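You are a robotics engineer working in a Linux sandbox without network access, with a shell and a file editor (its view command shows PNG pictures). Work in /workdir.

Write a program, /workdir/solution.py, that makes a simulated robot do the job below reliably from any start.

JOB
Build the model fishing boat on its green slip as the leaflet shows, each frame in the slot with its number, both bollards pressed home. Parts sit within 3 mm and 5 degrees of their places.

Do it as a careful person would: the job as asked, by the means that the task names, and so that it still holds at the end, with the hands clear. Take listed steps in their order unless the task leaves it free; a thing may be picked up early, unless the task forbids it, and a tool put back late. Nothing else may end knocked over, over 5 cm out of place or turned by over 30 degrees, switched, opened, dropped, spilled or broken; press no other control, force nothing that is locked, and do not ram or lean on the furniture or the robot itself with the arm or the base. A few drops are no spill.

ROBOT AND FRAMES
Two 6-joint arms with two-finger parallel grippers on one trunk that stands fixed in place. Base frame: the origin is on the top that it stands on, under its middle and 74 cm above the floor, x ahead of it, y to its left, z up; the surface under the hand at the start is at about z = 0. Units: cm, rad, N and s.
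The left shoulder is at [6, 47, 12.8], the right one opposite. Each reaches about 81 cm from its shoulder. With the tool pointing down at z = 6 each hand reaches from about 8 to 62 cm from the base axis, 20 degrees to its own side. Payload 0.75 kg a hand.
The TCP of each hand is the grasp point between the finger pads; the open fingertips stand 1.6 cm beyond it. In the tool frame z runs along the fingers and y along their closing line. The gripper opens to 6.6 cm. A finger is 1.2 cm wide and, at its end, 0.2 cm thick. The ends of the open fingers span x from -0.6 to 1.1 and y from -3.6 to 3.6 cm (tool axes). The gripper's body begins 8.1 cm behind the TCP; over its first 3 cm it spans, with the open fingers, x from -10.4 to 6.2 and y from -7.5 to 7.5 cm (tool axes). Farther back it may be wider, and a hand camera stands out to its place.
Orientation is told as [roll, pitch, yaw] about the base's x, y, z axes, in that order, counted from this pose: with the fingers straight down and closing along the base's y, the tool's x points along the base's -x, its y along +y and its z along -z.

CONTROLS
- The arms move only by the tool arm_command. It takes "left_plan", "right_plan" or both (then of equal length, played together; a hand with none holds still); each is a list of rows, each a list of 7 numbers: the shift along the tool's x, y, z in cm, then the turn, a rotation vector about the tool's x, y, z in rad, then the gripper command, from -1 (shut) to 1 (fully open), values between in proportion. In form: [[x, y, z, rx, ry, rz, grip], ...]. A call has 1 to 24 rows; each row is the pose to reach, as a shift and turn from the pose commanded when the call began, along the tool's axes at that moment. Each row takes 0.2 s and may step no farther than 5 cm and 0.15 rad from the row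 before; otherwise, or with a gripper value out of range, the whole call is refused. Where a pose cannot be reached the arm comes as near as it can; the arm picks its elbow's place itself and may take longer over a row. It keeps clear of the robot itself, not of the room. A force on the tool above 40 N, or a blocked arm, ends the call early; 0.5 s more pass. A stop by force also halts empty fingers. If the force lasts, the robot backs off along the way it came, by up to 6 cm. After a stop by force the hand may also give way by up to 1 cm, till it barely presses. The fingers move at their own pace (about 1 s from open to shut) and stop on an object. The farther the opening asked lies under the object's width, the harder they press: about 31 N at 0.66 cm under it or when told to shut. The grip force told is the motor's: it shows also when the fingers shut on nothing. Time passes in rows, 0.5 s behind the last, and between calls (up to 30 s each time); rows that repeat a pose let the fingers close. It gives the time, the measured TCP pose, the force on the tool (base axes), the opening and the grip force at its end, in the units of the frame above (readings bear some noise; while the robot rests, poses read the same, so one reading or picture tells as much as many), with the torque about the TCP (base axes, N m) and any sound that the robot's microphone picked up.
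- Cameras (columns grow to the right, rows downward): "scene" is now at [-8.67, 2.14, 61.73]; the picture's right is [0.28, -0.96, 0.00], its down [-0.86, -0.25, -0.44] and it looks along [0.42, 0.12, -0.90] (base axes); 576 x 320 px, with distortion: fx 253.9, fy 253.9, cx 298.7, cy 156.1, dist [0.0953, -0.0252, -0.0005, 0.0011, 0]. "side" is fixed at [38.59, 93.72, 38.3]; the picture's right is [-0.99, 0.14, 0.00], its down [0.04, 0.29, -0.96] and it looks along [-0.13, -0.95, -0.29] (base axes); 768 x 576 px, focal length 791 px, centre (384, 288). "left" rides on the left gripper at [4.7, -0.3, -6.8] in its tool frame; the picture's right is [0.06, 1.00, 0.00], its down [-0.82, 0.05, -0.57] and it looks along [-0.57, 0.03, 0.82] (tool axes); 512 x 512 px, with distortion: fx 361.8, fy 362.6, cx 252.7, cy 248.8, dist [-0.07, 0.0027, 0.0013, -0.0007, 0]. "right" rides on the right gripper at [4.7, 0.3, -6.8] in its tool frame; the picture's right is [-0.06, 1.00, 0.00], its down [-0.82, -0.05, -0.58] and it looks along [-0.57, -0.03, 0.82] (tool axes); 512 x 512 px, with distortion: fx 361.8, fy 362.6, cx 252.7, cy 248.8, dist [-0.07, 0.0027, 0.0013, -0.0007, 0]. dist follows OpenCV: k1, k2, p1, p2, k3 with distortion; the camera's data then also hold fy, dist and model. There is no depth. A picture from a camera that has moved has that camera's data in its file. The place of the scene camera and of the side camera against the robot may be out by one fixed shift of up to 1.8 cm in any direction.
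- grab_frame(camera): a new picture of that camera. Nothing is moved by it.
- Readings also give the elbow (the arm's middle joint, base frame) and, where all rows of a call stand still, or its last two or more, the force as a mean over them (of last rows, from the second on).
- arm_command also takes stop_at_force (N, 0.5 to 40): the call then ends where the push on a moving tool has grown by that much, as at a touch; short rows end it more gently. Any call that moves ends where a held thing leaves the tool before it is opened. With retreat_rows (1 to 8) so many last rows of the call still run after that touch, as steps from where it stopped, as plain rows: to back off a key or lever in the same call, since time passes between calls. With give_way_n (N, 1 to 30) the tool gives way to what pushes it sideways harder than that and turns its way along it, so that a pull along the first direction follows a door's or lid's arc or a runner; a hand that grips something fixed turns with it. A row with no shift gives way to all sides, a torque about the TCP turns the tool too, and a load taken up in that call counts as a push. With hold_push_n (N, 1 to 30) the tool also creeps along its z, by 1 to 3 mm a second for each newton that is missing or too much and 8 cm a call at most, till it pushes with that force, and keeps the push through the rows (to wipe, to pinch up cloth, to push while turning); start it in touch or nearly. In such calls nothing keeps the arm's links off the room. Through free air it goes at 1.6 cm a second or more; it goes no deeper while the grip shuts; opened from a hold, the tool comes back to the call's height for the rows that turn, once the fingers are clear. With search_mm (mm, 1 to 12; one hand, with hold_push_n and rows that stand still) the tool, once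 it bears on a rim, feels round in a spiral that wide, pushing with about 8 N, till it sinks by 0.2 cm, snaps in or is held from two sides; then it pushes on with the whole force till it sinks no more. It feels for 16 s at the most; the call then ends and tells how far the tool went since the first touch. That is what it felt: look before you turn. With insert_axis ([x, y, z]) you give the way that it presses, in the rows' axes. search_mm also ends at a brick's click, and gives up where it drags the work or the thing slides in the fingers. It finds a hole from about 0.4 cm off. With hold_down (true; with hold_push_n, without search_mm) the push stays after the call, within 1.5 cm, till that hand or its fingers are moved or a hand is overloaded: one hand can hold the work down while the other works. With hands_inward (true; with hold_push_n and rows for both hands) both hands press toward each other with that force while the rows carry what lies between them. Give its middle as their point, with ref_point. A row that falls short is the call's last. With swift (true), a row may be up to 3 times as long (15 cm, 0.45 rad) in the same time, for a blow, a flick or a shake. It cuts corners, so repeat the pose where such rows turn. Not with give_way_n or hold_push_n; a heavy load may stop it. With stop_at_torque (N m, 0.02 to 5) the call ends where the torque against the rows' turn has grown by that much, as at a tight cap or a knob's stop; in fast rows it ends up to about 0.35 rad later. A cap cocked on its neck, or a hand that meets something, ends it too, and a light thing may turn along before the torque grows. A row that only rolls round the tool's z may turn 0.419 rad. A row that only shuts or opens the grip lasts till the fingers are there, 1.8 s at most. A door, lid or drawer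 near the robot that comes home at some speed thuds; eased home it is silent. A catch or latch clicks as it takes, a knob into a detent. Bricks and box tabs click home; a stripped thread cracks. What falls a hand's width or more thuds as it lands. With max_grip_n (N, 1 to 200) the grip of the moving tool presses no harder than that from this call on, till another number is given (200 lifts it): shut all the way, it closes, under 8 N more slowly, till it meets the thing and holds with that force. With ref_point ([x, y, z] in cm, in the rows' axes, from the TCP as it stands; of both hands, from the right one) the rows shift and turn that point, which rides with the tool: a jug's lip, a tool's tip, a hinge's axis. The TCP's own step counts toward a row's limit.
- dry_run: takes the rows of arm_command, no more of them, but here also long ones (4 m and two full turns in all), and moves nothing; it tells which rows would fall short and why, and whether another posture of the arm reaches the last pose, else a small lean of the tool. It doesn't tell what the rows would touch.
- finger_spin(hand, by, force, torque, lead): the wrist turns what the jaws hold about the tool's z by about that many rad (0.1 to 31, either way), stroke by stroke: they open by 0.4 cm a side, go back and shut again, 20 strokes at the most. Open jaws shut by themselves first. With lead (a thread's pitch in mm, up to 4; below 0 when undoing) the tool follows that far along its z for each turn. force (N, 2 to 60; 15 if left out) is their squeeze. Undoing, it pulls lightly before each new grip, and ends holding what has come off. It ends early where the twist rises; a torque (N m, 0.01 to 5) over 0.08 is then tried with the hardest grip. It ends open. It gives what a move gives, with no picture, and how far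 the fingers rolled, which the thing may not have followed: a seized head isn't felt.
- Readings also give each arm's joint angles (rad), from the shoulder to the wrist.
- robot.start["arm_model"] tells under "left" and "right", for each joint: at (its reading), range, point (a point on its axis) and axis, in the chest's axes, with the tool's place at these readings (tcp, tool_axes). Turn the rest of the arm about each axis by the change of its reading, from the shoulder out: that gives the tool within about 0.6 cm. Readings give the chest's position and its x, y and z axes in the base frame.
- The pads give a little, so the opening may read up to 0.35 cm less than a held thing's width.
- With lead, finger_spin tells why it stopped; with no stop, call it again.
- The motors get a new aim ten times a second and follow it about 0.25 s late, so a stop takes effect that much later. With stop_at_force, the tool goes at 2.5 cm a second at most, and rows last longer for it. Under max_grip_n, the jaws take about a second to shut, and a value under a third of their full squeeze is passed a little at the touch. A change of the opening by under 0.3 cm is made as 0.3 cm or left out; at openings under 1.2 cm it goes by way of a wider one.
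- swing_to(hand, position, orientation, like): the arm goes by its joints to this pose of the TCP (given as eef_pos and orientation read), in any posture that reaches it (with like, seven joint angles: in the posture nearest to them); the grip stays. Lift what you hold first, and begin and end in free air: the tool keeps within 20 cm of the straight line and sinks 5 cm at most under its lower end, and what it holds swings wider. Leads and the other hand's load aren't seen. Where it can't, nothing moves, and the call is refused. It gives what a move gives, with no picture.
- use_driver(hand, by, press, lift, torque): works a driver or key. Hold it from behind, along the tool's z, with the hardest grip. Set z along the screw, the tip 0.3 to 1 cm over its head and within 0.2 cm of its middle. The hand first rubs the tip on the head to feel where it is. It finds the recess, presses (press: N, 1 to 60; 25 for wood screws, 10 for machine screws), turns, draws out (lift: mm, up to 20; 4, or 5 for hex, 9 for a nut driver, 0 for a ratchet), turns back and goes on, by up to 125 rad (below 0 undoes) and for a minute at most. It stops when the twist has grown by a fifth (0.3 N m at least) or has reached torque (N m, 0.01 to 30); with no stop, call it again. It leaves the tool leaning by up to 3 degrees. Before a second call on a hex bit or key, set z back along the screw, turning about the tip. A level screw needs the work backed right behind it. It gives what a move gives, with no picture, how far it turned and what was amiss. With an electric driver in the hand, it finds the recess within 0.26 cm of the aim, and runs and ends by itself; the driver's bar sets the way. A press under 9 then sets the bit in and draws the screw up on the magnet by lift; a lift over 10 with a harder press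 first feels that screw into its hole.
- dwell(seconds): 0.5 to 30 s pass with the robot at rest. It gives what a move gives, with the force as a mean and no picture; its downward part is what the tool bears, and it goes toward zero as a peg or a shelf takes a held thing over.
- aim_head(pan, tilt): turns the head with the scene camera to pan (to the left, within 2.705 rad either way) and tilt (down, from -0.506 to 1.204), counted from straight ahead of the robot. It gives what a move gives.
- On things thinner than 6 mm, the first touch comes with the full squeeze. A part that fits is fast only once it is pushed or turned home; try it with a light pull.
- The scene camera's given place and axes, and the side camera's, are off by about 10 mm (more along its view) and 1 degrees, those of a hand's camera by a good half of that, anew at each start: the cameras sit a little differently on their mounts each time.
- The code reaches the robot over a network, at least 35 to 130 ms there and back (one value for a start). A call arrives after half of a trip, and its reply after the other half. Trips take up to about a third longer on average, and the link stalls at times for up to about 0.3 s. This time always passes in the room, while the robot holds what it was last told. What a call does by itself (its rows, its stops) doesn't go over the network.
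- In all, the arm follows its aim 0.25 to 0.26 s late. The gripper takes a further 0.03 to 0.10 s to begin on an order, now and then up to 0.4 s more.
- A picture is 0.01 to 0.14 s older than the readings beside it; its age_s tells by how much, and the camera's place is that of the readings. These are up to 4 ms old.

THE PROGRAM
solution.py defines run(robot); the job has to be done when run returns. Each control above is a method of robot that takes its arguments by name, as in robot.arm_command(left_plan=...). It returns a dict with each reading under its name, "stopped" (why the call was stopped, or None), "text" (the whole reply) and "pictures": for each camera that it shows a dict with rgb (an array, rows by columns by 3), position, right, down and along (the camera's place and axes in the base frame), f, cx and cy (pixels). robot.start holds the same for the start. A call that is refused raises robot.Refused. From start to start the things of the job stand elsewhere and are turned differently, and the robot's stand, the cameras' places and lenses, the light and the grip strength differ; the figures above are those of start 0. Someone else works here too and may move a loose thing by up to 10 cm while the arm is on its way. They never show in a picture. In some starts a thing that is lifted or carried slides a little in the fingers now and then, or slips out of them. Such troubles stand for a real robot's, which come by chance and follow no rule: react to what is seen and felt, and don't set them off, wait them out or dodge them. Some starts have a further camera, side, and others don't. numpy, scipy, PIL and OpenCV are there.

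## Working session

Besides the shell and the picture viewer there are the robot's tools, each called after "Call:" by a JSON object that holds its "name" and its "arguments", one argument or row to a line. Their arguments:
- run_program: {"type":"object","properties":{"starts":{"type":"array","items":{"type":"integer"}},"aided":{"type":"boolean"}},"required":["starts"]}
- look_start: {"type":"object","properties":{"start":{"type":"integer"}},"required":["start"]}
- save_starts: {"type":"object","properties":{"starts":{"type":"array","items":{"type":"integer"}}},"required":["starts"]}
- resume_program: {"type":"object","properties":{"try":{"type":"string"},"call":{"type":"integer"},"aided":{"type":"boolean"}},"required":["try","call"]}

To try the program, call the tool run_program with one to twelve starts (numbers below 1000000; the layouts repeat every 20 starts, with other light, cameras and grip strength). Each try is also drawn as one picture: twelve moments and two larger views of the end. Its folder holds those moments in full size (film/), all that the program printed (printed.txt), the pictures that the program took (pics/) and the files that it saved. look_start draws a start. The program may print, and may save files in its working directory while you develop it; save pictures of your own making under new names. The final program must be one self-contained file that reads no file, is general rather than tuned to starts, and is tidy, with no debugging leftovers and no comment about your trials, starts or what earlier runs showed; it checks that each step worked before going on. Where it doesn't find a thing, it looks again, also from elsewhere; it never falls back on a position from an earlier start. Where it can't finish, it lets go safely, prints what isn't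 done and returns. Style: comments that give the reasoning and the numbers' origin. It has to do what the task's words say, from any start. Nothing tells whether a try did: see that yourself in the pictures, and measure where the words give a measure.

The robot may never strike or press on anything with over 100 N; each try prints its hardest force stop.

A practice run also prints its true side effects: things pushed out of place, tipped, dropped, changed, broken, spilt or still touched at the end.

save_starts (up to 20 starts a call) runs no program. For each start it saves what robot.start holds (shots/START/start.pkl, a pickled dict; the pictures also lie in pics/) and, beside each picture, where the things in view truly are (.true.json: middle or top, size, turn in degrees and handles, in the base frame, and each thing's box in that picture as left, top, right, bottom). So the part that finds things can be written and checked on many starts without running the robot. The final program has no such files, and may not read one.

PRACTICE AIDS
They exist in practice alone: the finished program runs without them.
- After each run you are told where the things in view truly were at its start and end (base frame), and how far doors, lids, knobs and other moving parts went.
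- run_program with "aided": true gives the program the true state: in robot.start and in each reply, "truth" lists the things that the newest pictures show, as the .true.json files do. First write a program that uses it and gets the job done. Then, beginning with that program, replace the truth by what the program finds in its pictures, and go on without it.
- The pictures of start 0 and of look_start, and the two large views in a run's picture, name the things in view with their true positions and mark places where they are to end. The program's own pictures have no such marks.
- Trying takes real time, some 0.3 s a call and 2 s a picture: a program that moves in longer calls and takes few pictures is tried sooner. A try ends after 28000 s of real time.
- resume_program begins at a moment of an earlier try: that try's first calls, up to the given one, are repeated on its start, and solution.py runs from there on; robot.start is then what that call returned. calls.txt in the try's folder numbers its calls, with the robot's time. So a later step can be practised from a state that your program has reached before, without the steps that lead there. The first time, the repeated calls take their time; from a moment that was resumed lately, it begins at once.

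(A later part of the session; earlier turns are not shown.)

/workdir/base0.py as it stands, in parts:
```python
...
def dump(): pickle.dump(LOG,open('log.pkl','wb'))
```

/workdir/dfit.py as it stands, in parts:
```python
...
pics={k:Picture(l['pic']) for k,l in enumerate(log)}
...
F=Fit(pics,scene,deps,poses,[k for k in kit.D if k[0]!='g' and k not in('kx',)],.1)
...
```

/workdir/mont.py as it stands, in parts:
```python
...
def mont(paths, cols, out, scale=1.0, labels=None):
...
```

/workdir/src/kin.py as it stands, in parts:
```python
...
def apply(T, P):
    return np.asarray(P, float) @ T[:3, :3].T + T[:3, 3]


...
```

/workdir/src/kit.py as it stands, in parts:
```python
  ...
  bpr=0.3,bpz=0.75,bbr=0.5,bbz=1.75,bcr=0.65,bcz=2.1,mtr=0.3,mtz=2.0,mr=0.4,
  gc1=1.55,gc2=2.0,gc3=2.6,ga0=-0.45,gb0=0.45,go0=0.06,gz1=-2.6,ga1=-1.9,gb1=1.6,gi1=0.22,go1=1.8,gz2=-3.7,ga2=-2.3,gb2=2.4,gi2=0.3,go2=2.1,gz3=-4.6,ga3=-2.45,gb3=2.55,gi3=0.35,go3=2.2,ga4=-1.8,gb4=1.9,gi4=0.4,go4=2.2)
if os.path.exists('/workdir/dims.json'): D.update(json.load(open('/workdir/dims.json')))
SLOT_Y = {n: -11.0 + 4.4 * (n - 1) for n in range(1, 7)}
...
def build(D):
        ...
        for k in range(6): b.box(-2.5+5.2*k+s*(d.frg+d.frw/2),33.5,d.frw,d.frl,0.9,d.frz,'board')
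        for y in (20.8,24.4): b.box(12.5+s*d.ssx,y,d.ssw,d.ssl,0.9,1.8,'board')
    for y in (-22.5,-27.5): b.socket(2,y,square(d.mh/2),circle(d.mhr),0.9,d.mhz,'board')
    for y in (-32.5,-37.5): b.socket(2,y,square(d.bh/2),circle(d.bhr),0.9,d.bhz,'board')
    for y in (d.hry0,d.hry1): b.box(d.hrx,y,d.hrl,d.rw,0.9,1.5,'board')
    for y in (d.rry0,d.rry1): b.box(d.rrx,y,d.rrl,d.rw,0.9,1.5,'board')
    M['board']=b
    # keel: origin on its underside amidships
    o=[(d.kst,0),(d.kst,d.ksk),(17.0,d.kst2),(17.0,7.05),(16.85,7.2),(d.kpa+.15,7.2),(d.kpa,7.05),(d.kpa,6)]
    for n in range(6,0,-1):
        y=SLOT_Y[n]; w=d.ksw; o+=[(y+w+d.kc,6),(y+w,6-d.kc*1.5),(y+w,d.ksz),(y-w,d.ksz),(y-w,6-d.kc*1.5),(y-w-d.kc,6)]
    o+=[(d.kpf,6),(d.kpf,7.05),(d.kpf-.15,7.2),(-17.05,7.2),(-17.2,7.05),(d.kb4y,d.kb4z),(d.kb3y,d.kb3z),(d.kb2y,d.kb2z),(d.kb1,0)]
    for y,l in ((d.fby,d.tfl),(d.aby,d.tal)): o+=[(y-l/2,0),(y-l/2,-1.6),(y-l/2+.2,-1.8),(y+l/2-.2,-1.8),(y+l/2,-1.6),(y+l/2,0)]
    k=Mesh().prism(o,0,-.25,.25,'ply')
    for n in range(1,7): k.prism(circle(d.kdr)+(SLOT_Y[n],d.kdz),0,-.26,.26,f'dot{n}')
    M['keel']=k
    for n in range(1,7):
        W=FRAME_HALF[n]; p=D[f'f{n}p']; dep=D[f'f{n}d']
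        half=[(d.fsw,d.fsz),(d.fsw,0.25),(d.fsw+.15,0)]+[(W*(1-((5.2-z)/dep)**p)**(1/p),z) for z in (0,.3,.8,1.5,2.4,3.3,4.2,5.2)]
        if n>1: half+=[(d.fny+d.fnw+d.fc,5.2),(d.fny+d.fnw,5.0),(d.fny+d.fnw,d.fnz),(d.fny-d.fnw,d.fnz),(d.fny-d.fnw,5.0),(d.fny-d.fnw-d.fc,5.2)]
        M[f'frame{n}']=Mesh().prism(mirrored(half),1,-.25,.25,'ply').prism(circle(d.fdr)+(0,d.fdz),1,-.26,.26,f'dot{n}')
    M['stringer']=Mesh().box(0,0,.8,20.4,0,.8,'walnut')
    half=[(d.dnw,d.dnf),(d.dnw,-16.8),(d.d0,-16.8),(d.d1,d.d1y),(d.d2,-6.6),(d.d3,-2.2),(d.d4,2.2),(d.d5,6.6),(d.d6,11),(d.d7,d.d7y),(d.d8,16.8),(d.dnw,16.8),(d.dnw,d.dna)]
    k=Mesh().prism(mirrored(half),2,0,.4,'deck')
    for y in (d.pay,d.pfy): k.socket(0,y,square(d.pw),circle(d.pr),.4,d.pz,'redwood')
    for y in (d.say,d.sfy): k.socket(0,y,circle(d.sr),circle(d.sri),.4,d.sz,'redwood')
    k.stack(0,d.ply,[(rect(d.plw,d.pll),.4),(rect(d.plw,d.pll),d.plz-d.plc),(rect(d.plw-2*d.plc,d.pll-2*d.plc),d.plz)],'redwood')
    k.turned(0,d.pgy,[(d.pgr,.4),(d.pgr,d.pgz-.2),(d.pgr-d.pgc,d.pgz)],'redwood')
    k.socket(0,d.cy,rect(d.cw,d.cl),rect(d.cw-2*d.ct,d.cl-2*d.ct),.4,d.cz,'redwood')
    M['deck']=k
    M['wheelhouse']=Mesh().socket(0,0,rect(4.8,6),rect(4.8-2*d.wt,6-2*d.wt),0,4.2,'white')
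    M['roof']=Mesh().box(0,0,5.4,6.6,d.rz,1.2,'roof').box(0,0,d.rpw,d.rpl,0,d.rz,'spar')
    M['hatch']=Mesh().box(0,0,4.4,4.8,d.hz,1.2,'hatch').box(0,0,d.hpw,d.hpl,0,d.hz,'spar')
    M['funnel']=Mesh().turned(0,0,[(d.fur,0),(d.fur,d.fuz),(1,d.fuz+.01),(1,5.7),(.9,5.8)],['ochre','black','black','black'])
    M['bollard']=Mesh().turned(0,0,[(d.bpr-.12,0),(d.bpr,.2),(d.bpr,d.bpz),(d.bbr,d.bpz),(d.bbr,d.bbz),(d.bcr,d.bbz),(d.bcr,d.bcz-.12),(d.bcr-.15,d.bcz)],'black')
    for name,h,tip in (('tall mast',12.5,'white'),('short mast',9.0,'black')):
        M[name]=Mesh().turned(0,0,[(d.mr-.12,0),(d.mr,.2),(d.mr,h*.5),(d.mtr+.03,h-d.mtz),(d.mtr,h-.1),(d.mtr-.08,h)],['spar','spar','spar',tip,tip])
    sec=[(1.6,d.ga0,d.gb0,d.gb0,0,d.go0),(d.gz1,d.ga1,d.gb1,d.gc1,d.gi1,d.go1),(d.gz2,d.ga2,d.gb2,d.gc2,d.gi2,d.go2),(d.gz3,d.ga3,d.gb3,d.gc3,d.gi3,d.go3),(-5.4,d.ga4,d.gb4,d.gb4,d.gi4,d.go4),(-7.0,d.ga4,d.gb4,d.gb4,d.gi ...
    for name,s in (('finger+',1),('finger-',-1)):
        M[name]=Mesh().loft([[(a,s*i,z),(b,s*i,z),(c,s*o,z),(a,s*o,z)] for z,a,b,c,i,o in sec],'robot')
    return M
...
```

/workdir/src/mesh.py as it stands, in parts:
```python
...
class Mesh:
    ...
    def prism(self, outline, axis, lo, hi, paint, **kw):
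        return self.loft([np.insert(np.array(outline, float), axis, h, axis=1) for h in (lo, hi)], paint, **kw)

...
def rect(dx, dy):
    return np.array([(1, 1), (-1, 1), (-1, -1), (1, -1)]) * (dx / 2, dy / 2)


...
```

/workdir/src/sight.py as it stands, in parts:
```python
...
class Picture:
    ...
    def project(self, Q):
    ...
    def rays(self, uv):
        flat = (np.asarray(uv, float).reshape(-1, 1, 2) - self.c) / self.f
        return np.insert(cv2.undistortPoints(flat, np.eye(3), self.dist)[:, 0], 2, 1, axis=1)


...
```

View /workdir/v/a.png

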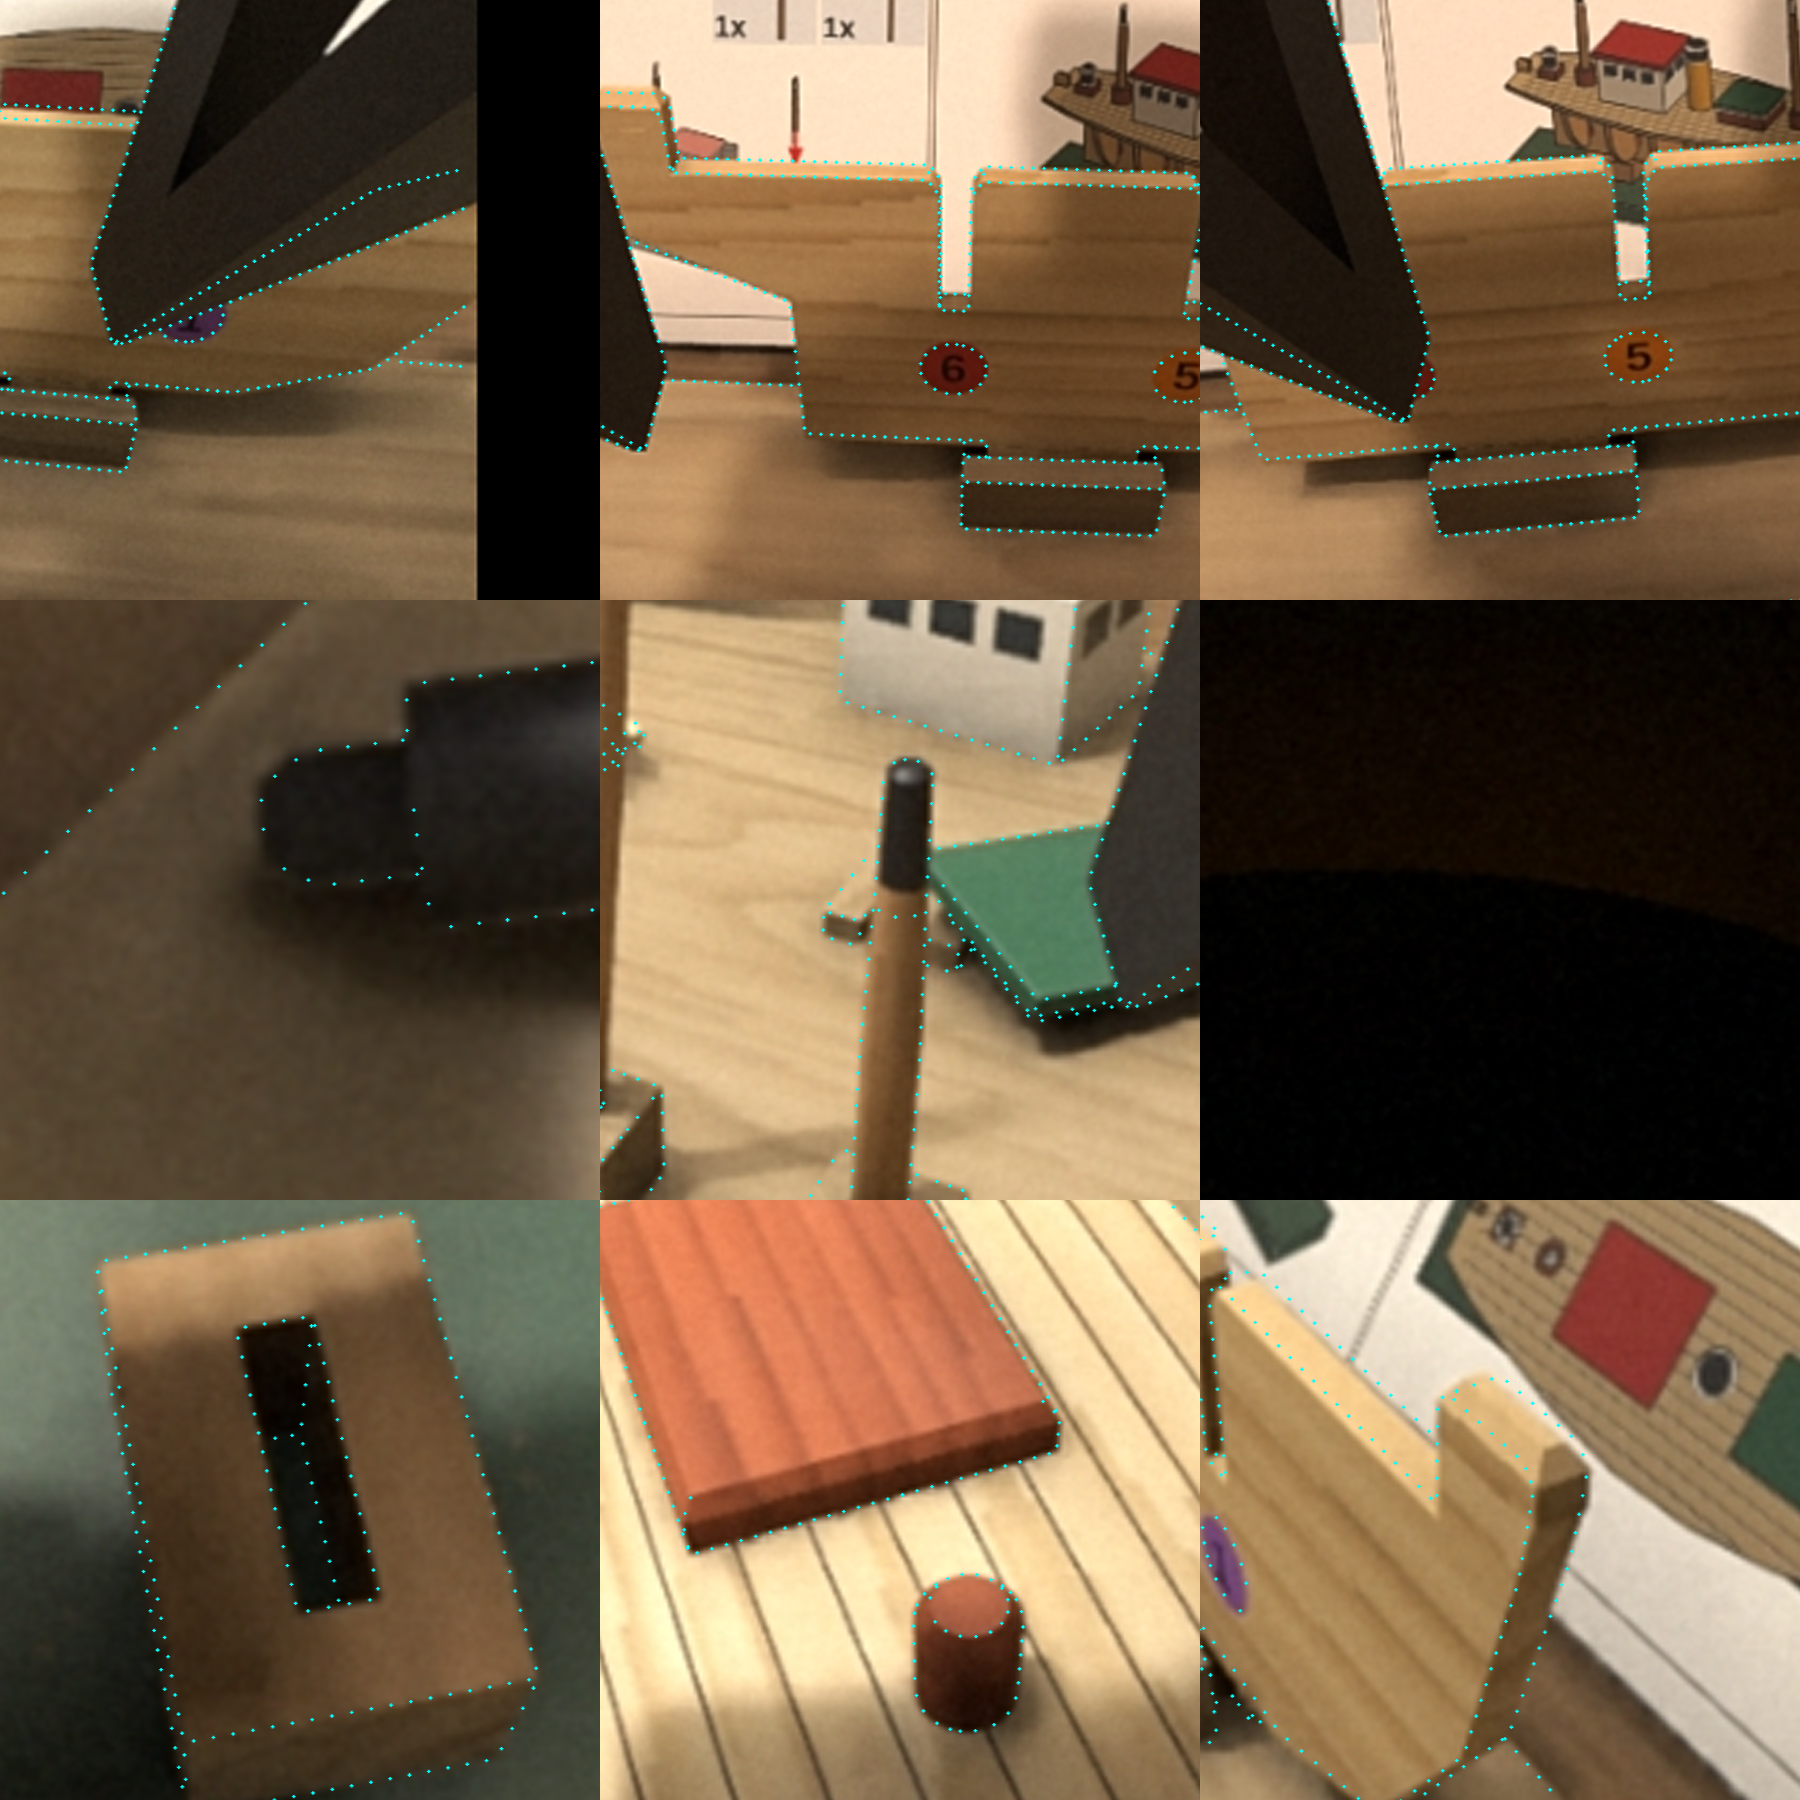

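```bash
cd /workdir && python3 - <<'EOF'
import json
s=open('src/kit.py').read()
s=s.replace("  gc1=1.55,","  kt=5.9,ku=0.0,kpt=7.2,kpa2=17.0,kpf2=-17.2,ww=1.1,wz0=2.35,wz1=3.35,wl=1.6,ws=0.95,mtr2=0.33,mk=0.5,d0y=-16.8,d8y=16.8,gc1=1.55,")
a=s.index("    o=[(d.kst,0)"); b=s.index("    k=Mesh().prism(o")
s=s[:a]+"""    o=[(d.kst,d.ku),(d.kst,d.ksk),(d.kpa2,d.kst2),(d.kpa2,d.kpt-.2),(d.kpa2-.15,d.kpt),(d.kpa+.15,d.kpt),(d.kpa,d.kpt-.2),(d.kpa,d.kt)]
    for n in range(6,0,-1):
        y=SLOT_Y[n]; w=d.ksw; o+=[(y+w+d.kc,d.kt),(y+w,d.kt-d.kc*1.5),(y+w,d.ksz),(y-w,d.ksz),(y-w,d.kt-d.kc*1.5),(y-w-d.kc,d.kt)]
    o+=[(d.kpf,d.kt),(d.kpf,d.kpt-.2),(d.kpf-.15,d.kpt),(d.kpf2+.15,d.kpt),(d.kpf2,d.kpt-.2),(d.kb4y,d.kb4z),(d.kb3y,d.kb3z),(d.kb2y,d.kb2z),(d.kb1,d.ku)]
    for y,l in ((d.fby,d.tfl),(d.aby,d.tal)): o+=[(y-l/2,d.ku),(y-l/2,-1.6),(y-l/2+.2,-1.8),(y+l/2-.2,-1.8),(y+l/2,-1.6),(y+l/2,d.ku)]
"""+s[b:]
s=s.replace("    M['roof']=","""    win=rect(d.ww,d.wz1-d.wz0)+(0,(d.wz0+d.wz1)/2)
    for s in (-1,1):
        for u in (-d.wl,0,d.wl): M['wheelhouse'].prism(win+(u,0),0,s*2.39,s*2.41,'glass')
        for u in (-d.ws,d.ws): M['wheelhouse'].prism(win+(u,0),1,s*2.99,s*3.01,'glass')
    M['roof']=""")
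s=s.replace("(d.mr,h*.5),(d.mtr+.03,h-d.mtz)","(d.mr,h*d.mk),(d.mtr2,h-d.mtz)").replace("(d.dnw,-16.8),(d.d0,-16.8)","(d.dnw,d.d0y),(d.d0,d.d0y)").replace("(d.d8,16.8),(d.dnw,16.8)","(d.d8,d.d8y),(d.dnw,d.d8y)")
open('src/kit.py','w').write(s)
d=json.load(open('dims.json')); d.update(mtz=1.6,kc=.13); json.dump(d,open('dims.json','w'))
EOF
python3 dfit.py "(3,2,1.5,1,1,1)" "[16,17,44,45]" | tail -18 | head -3
```

```text
bx0=-5.471(3) bx1=26.449(6) by=41.970(5) slx=8.931(4) sly=35.909(10) slz=2.869(5) bkz=4.720(6) bkw=2.203(5) fby=-8.804(6) fbl=3.403(8) fsl=2.037(18) aby=8.796(6) abl=4.419(10) asl=3.049(21) sw=0.523(7) krg=0.288(7) krw=0.694(7) krz=2.266(7) kral=3.986(13) krfl=2.996(13) frg=0.306(3) frw=0.684(3) frl=4.380(8) frz=2.291(6) ssx=6.501(5) ssw=0.790(10) ssl=1.597(11) mh=1.982(5) mhz=2.704(7) mhr=0.443(6) bh=1.786(7) bhz=1.705(11) bhr=0.339(6) hrx=11.497(8) hry0=-23.513(7) hry1=-25.508(11) hrl=2.397(13) rrx=20.498(11) rry0=-32.903(9) rry1=-36.104(9) rrl=3.190(17) rw=0.775(6) ksw=0.272(3) ksz=3.198(9) kc=0.136(8) kst=13.971(9) ksk=3.209(21) kst2=4.624(20) kpa=15.789(11) kpf=-15.848(16) kb1=-12.217(78) kb2y=-14.709(39) kb2z=0.867(38) kb3y=-16.365(26) kb3z=3.331(57) kb4y=-17.059(27) kb4z=6.050(96) kdz=1.803(7) kdr=0.628(3) tal=3.062(36) tfl=2.066(37) fsw=0.250(5) fsz=2.625(16) fny=2.598(3) fnw=0.427(3) fnz=4.367(6) fc=0.110(6) fdz=3.896(6) fdr=0.637(4) f1p=1.329(19) f2p=1.708(21) f3p=2.456(36) f4p=3.274(47) f5p=2.241(29) f6p=1.504(19) f1d=6.156(90) f2d=5.813(71) f3d=5.554(54) f4d=5.376(37) f5d=5.565(51) f6d=5.926(82) d0=0.720(5) d1y=-11.287(70) d1=3.014(27) d2=4.605(8) d3=5.404(5) d4=5.596(5) d5=5.197(6) d6=4.396(7) d7y=14.051(65) d7=3.681(20) d8=2.692(8) dnw=0.283(4) dna=15.760(26) dnf=-15.772(24) pay=14.002(22) pfy=-13.007(22) pw=0.793(2) pz=1.188(5) pr=0.310(4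) say=10.810(22) sfy=-9.202(22) sr=0.794(2) sri=0.400(4) sz=1.801(5) ply=5.413(22) plw=4.120(8) pll=5.311(8) plz=1.125(21) plc=0.207(26) pgy=0.209(22) pgr=0.485(4) pgz=1.703(9) pgc=0.134(7) cy=-4.594(22) cw=3.983(5) cl=4.394(5) ct=0.393(3) cz=1.686(4) wt=0.308(3) rz=0.816(7) rpw=4.116(58) rpl=5.329(42) hz=0.834(11) hpw=3.186(45) hpl=3.512(57) fur=0.973(2) fuz=4.633(10) bpr=0.290(8) bpz=0.686(15) bbr=0.529(6) bbz=1.798(15) bcr=0.663(10) bcz=2.150(16) mtr=0.265(8) mtz=1.557(23) mr=0.388(3) kt=5.797(6) ku=0.083(10) kpt=7.102(14) kpa2=16.988(12) kpf2=-17.234(20) ww=1.186(9) wz0=2.500(8) wz1=3.588(6) wl=1.695(6) ws=0.864(13) mtr2=0.304(6) mk=0.600(19) d0y=-16.808(23) d8y=16.804(22)
keel [ 0.024  0.024 -0.001] [ 0.074  0.863 -0.15 ]
deck [ 0.001 -0.001  0.003] [-0.01   0.011  0.035]
```

View /workdir/v/a.png

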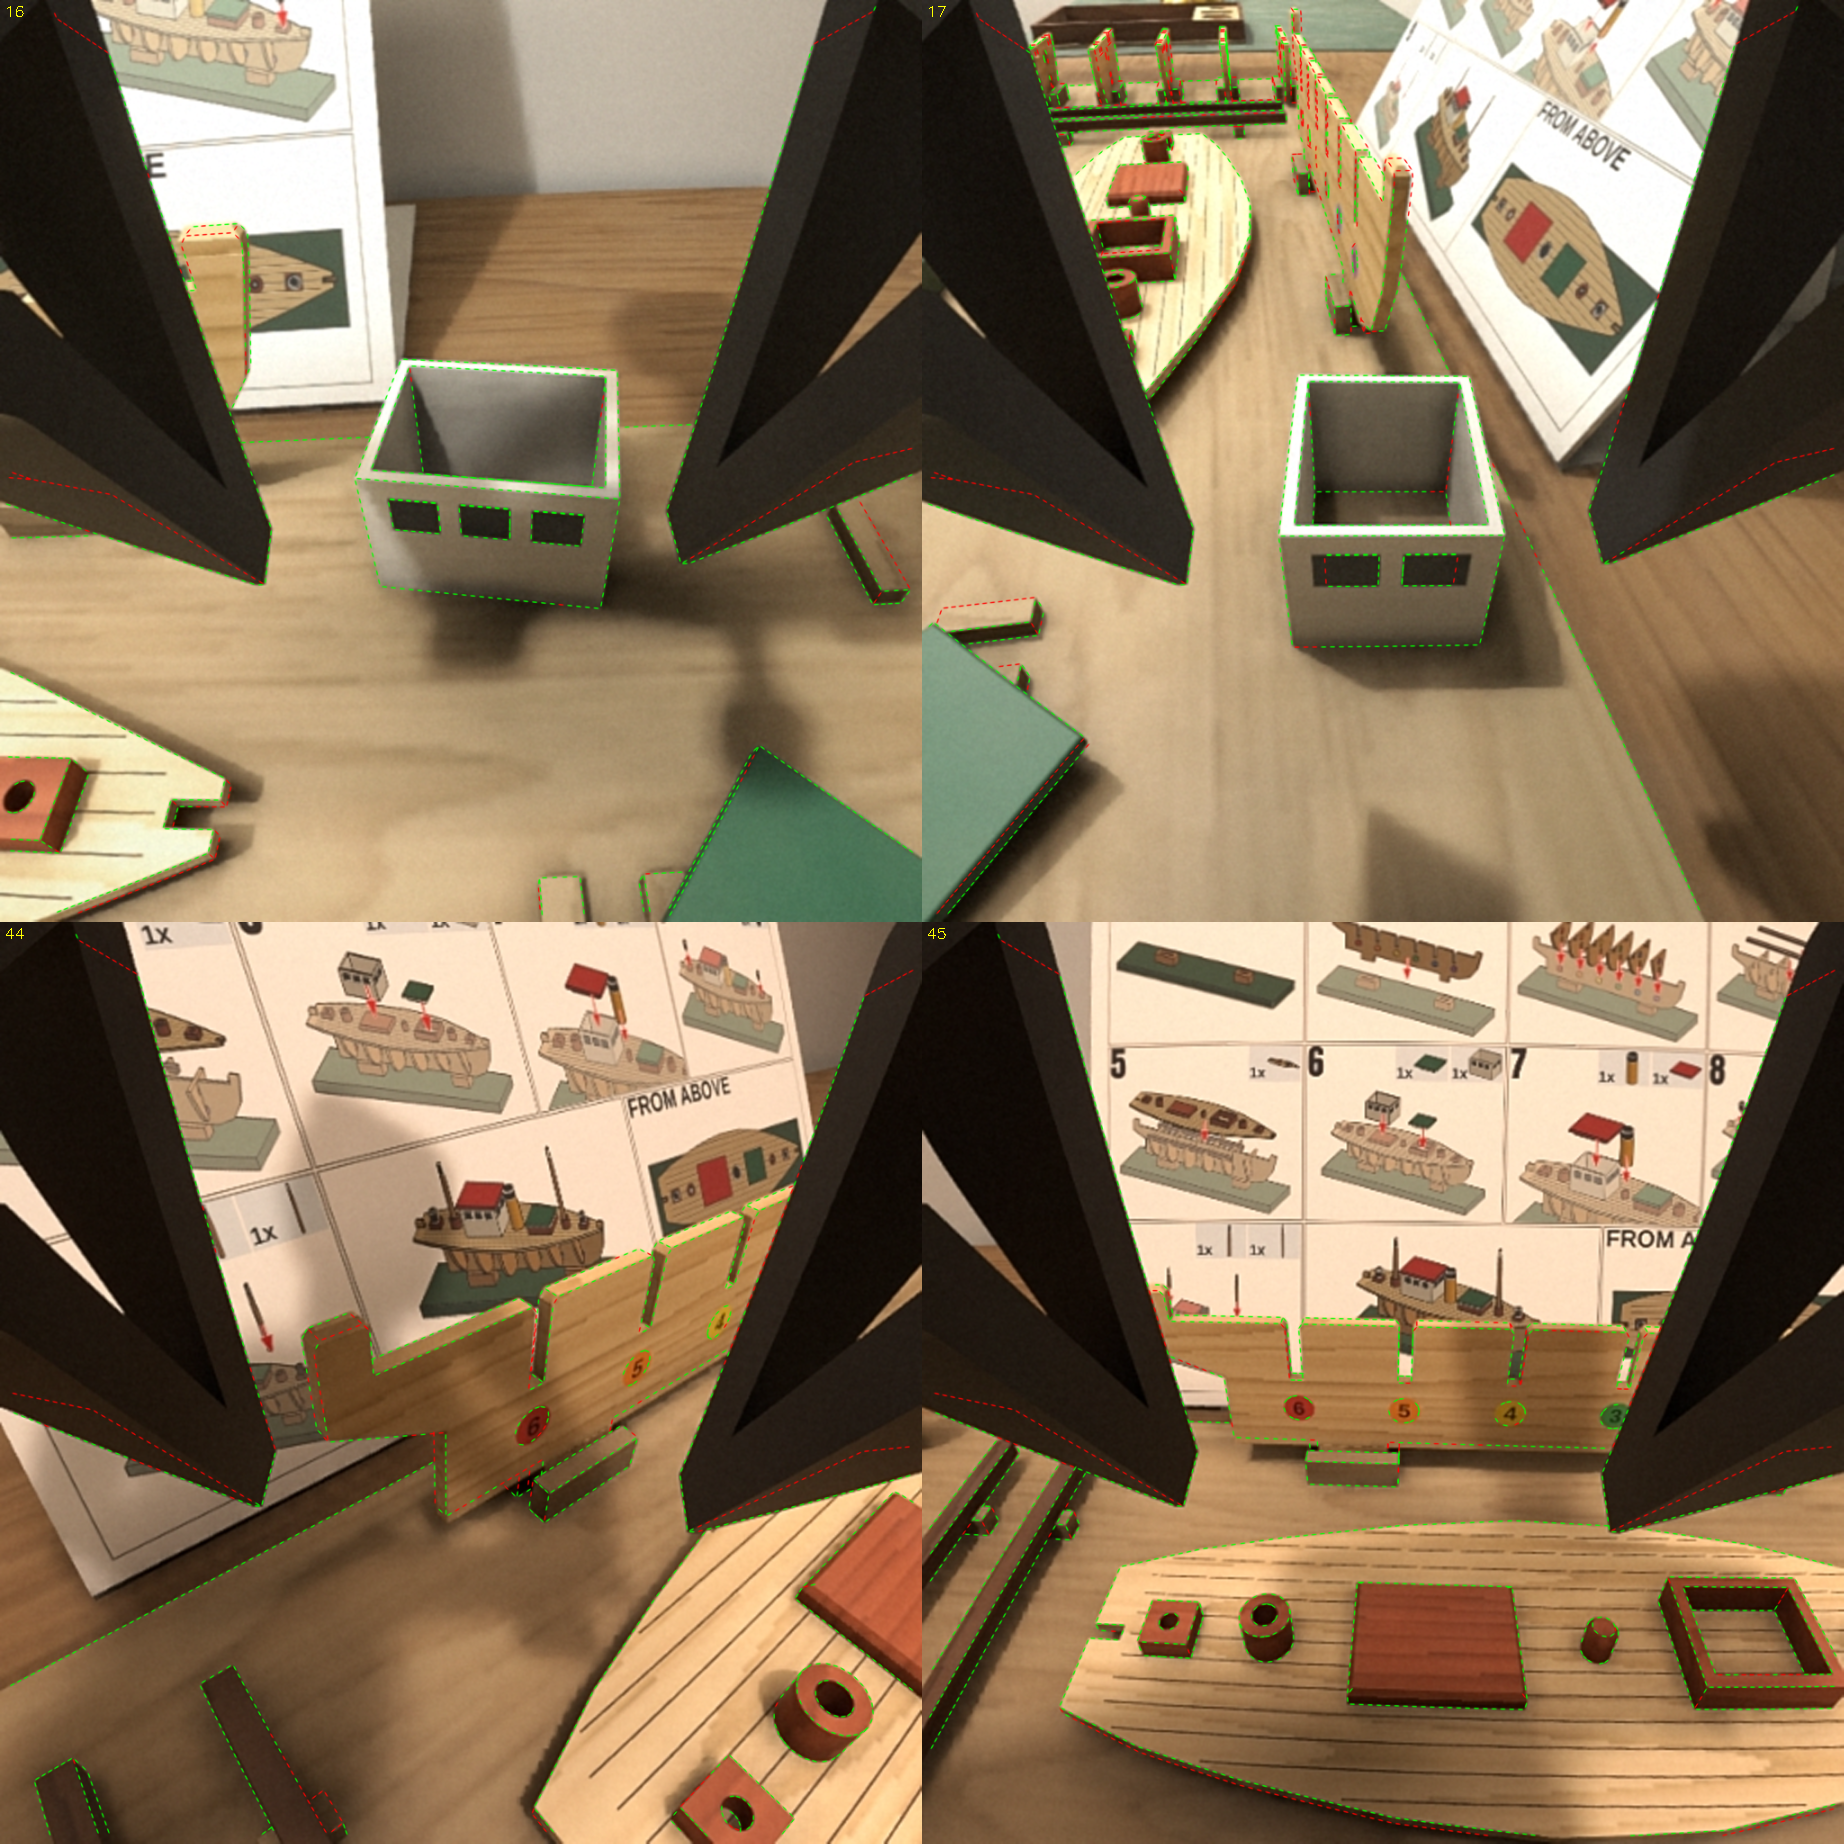

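```bash
cd /workdir && cat > t2.py <<'EOF'
from dfit import *
import json
F.P.update(pickle.load(open('v/dfit.pkl','rb')))
def ray(k,u):
    u=511-(np.array(u)/1.8-.25); C=F.P[f'c{k}']; return C[:3,3],C[:3,:3]@pics[k].rays([u])[0]
for k,u in ((44,(97,1595-922)),(16,(394,404)),(17,(1562-922,466)),(16,(415,206))):
    o,d=ray(k,u); print(k,o-d*o[2]/d[2])
ims=[]
for s in range(20):
    st=pickle.load(open(f'shots/{s}/start.pkl','rb')); tr=json.load(open(f'shots/{s}/pics/000_scene.true.json'))['things']
    f=[t for t in tr if t['name']=='purple dot frame'] or [t for t in json.load(open(f'shots/{s}/pics/000_side.true.json'))['things'] if t['name']=='purple dot frame']
    O=np.array(f[0]['centre'])-[-2.5,33.5,3.5]; p=Picture(st['pictures']['side']); im=np.ascontiguousarray(p.rgb[...,::-1])
    Q=np.array([[28,20,0],[28,-20,0],[28+30*.34,-20,28],[28+30*.34,20,28]])+O
    cv2.polylines(im,[p.project(apply(inv(p.told),Q)).astype(np.int32)],True,(255,255,0),2); ims.append(im)
    if s==0: print([t['name'] for t in tr])
mont(ims,5,'v/a.png',.48,list(range(20)))
EOF
python3 t2.py
```

```text
44 [28.615 22.701  0.   ]
16 [ 29.377 -18.997   0.   ]
17 [ 29.369 -18.911   0.   ]
16 [ 48.757 -18.838   0.   ]
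['boat keel', 'red dot frame', 'orange dot frame', 'yellow dot frame', 'green dot frame', 'blue dot frame', 'purple dot frame', 'deck stringer', 'deck stringer', 'boat deck', 'white wheelhouse', 'wheelhouse roof', 'hatch cover', 'boat funnel', 'tall mast', 'short mast']
```

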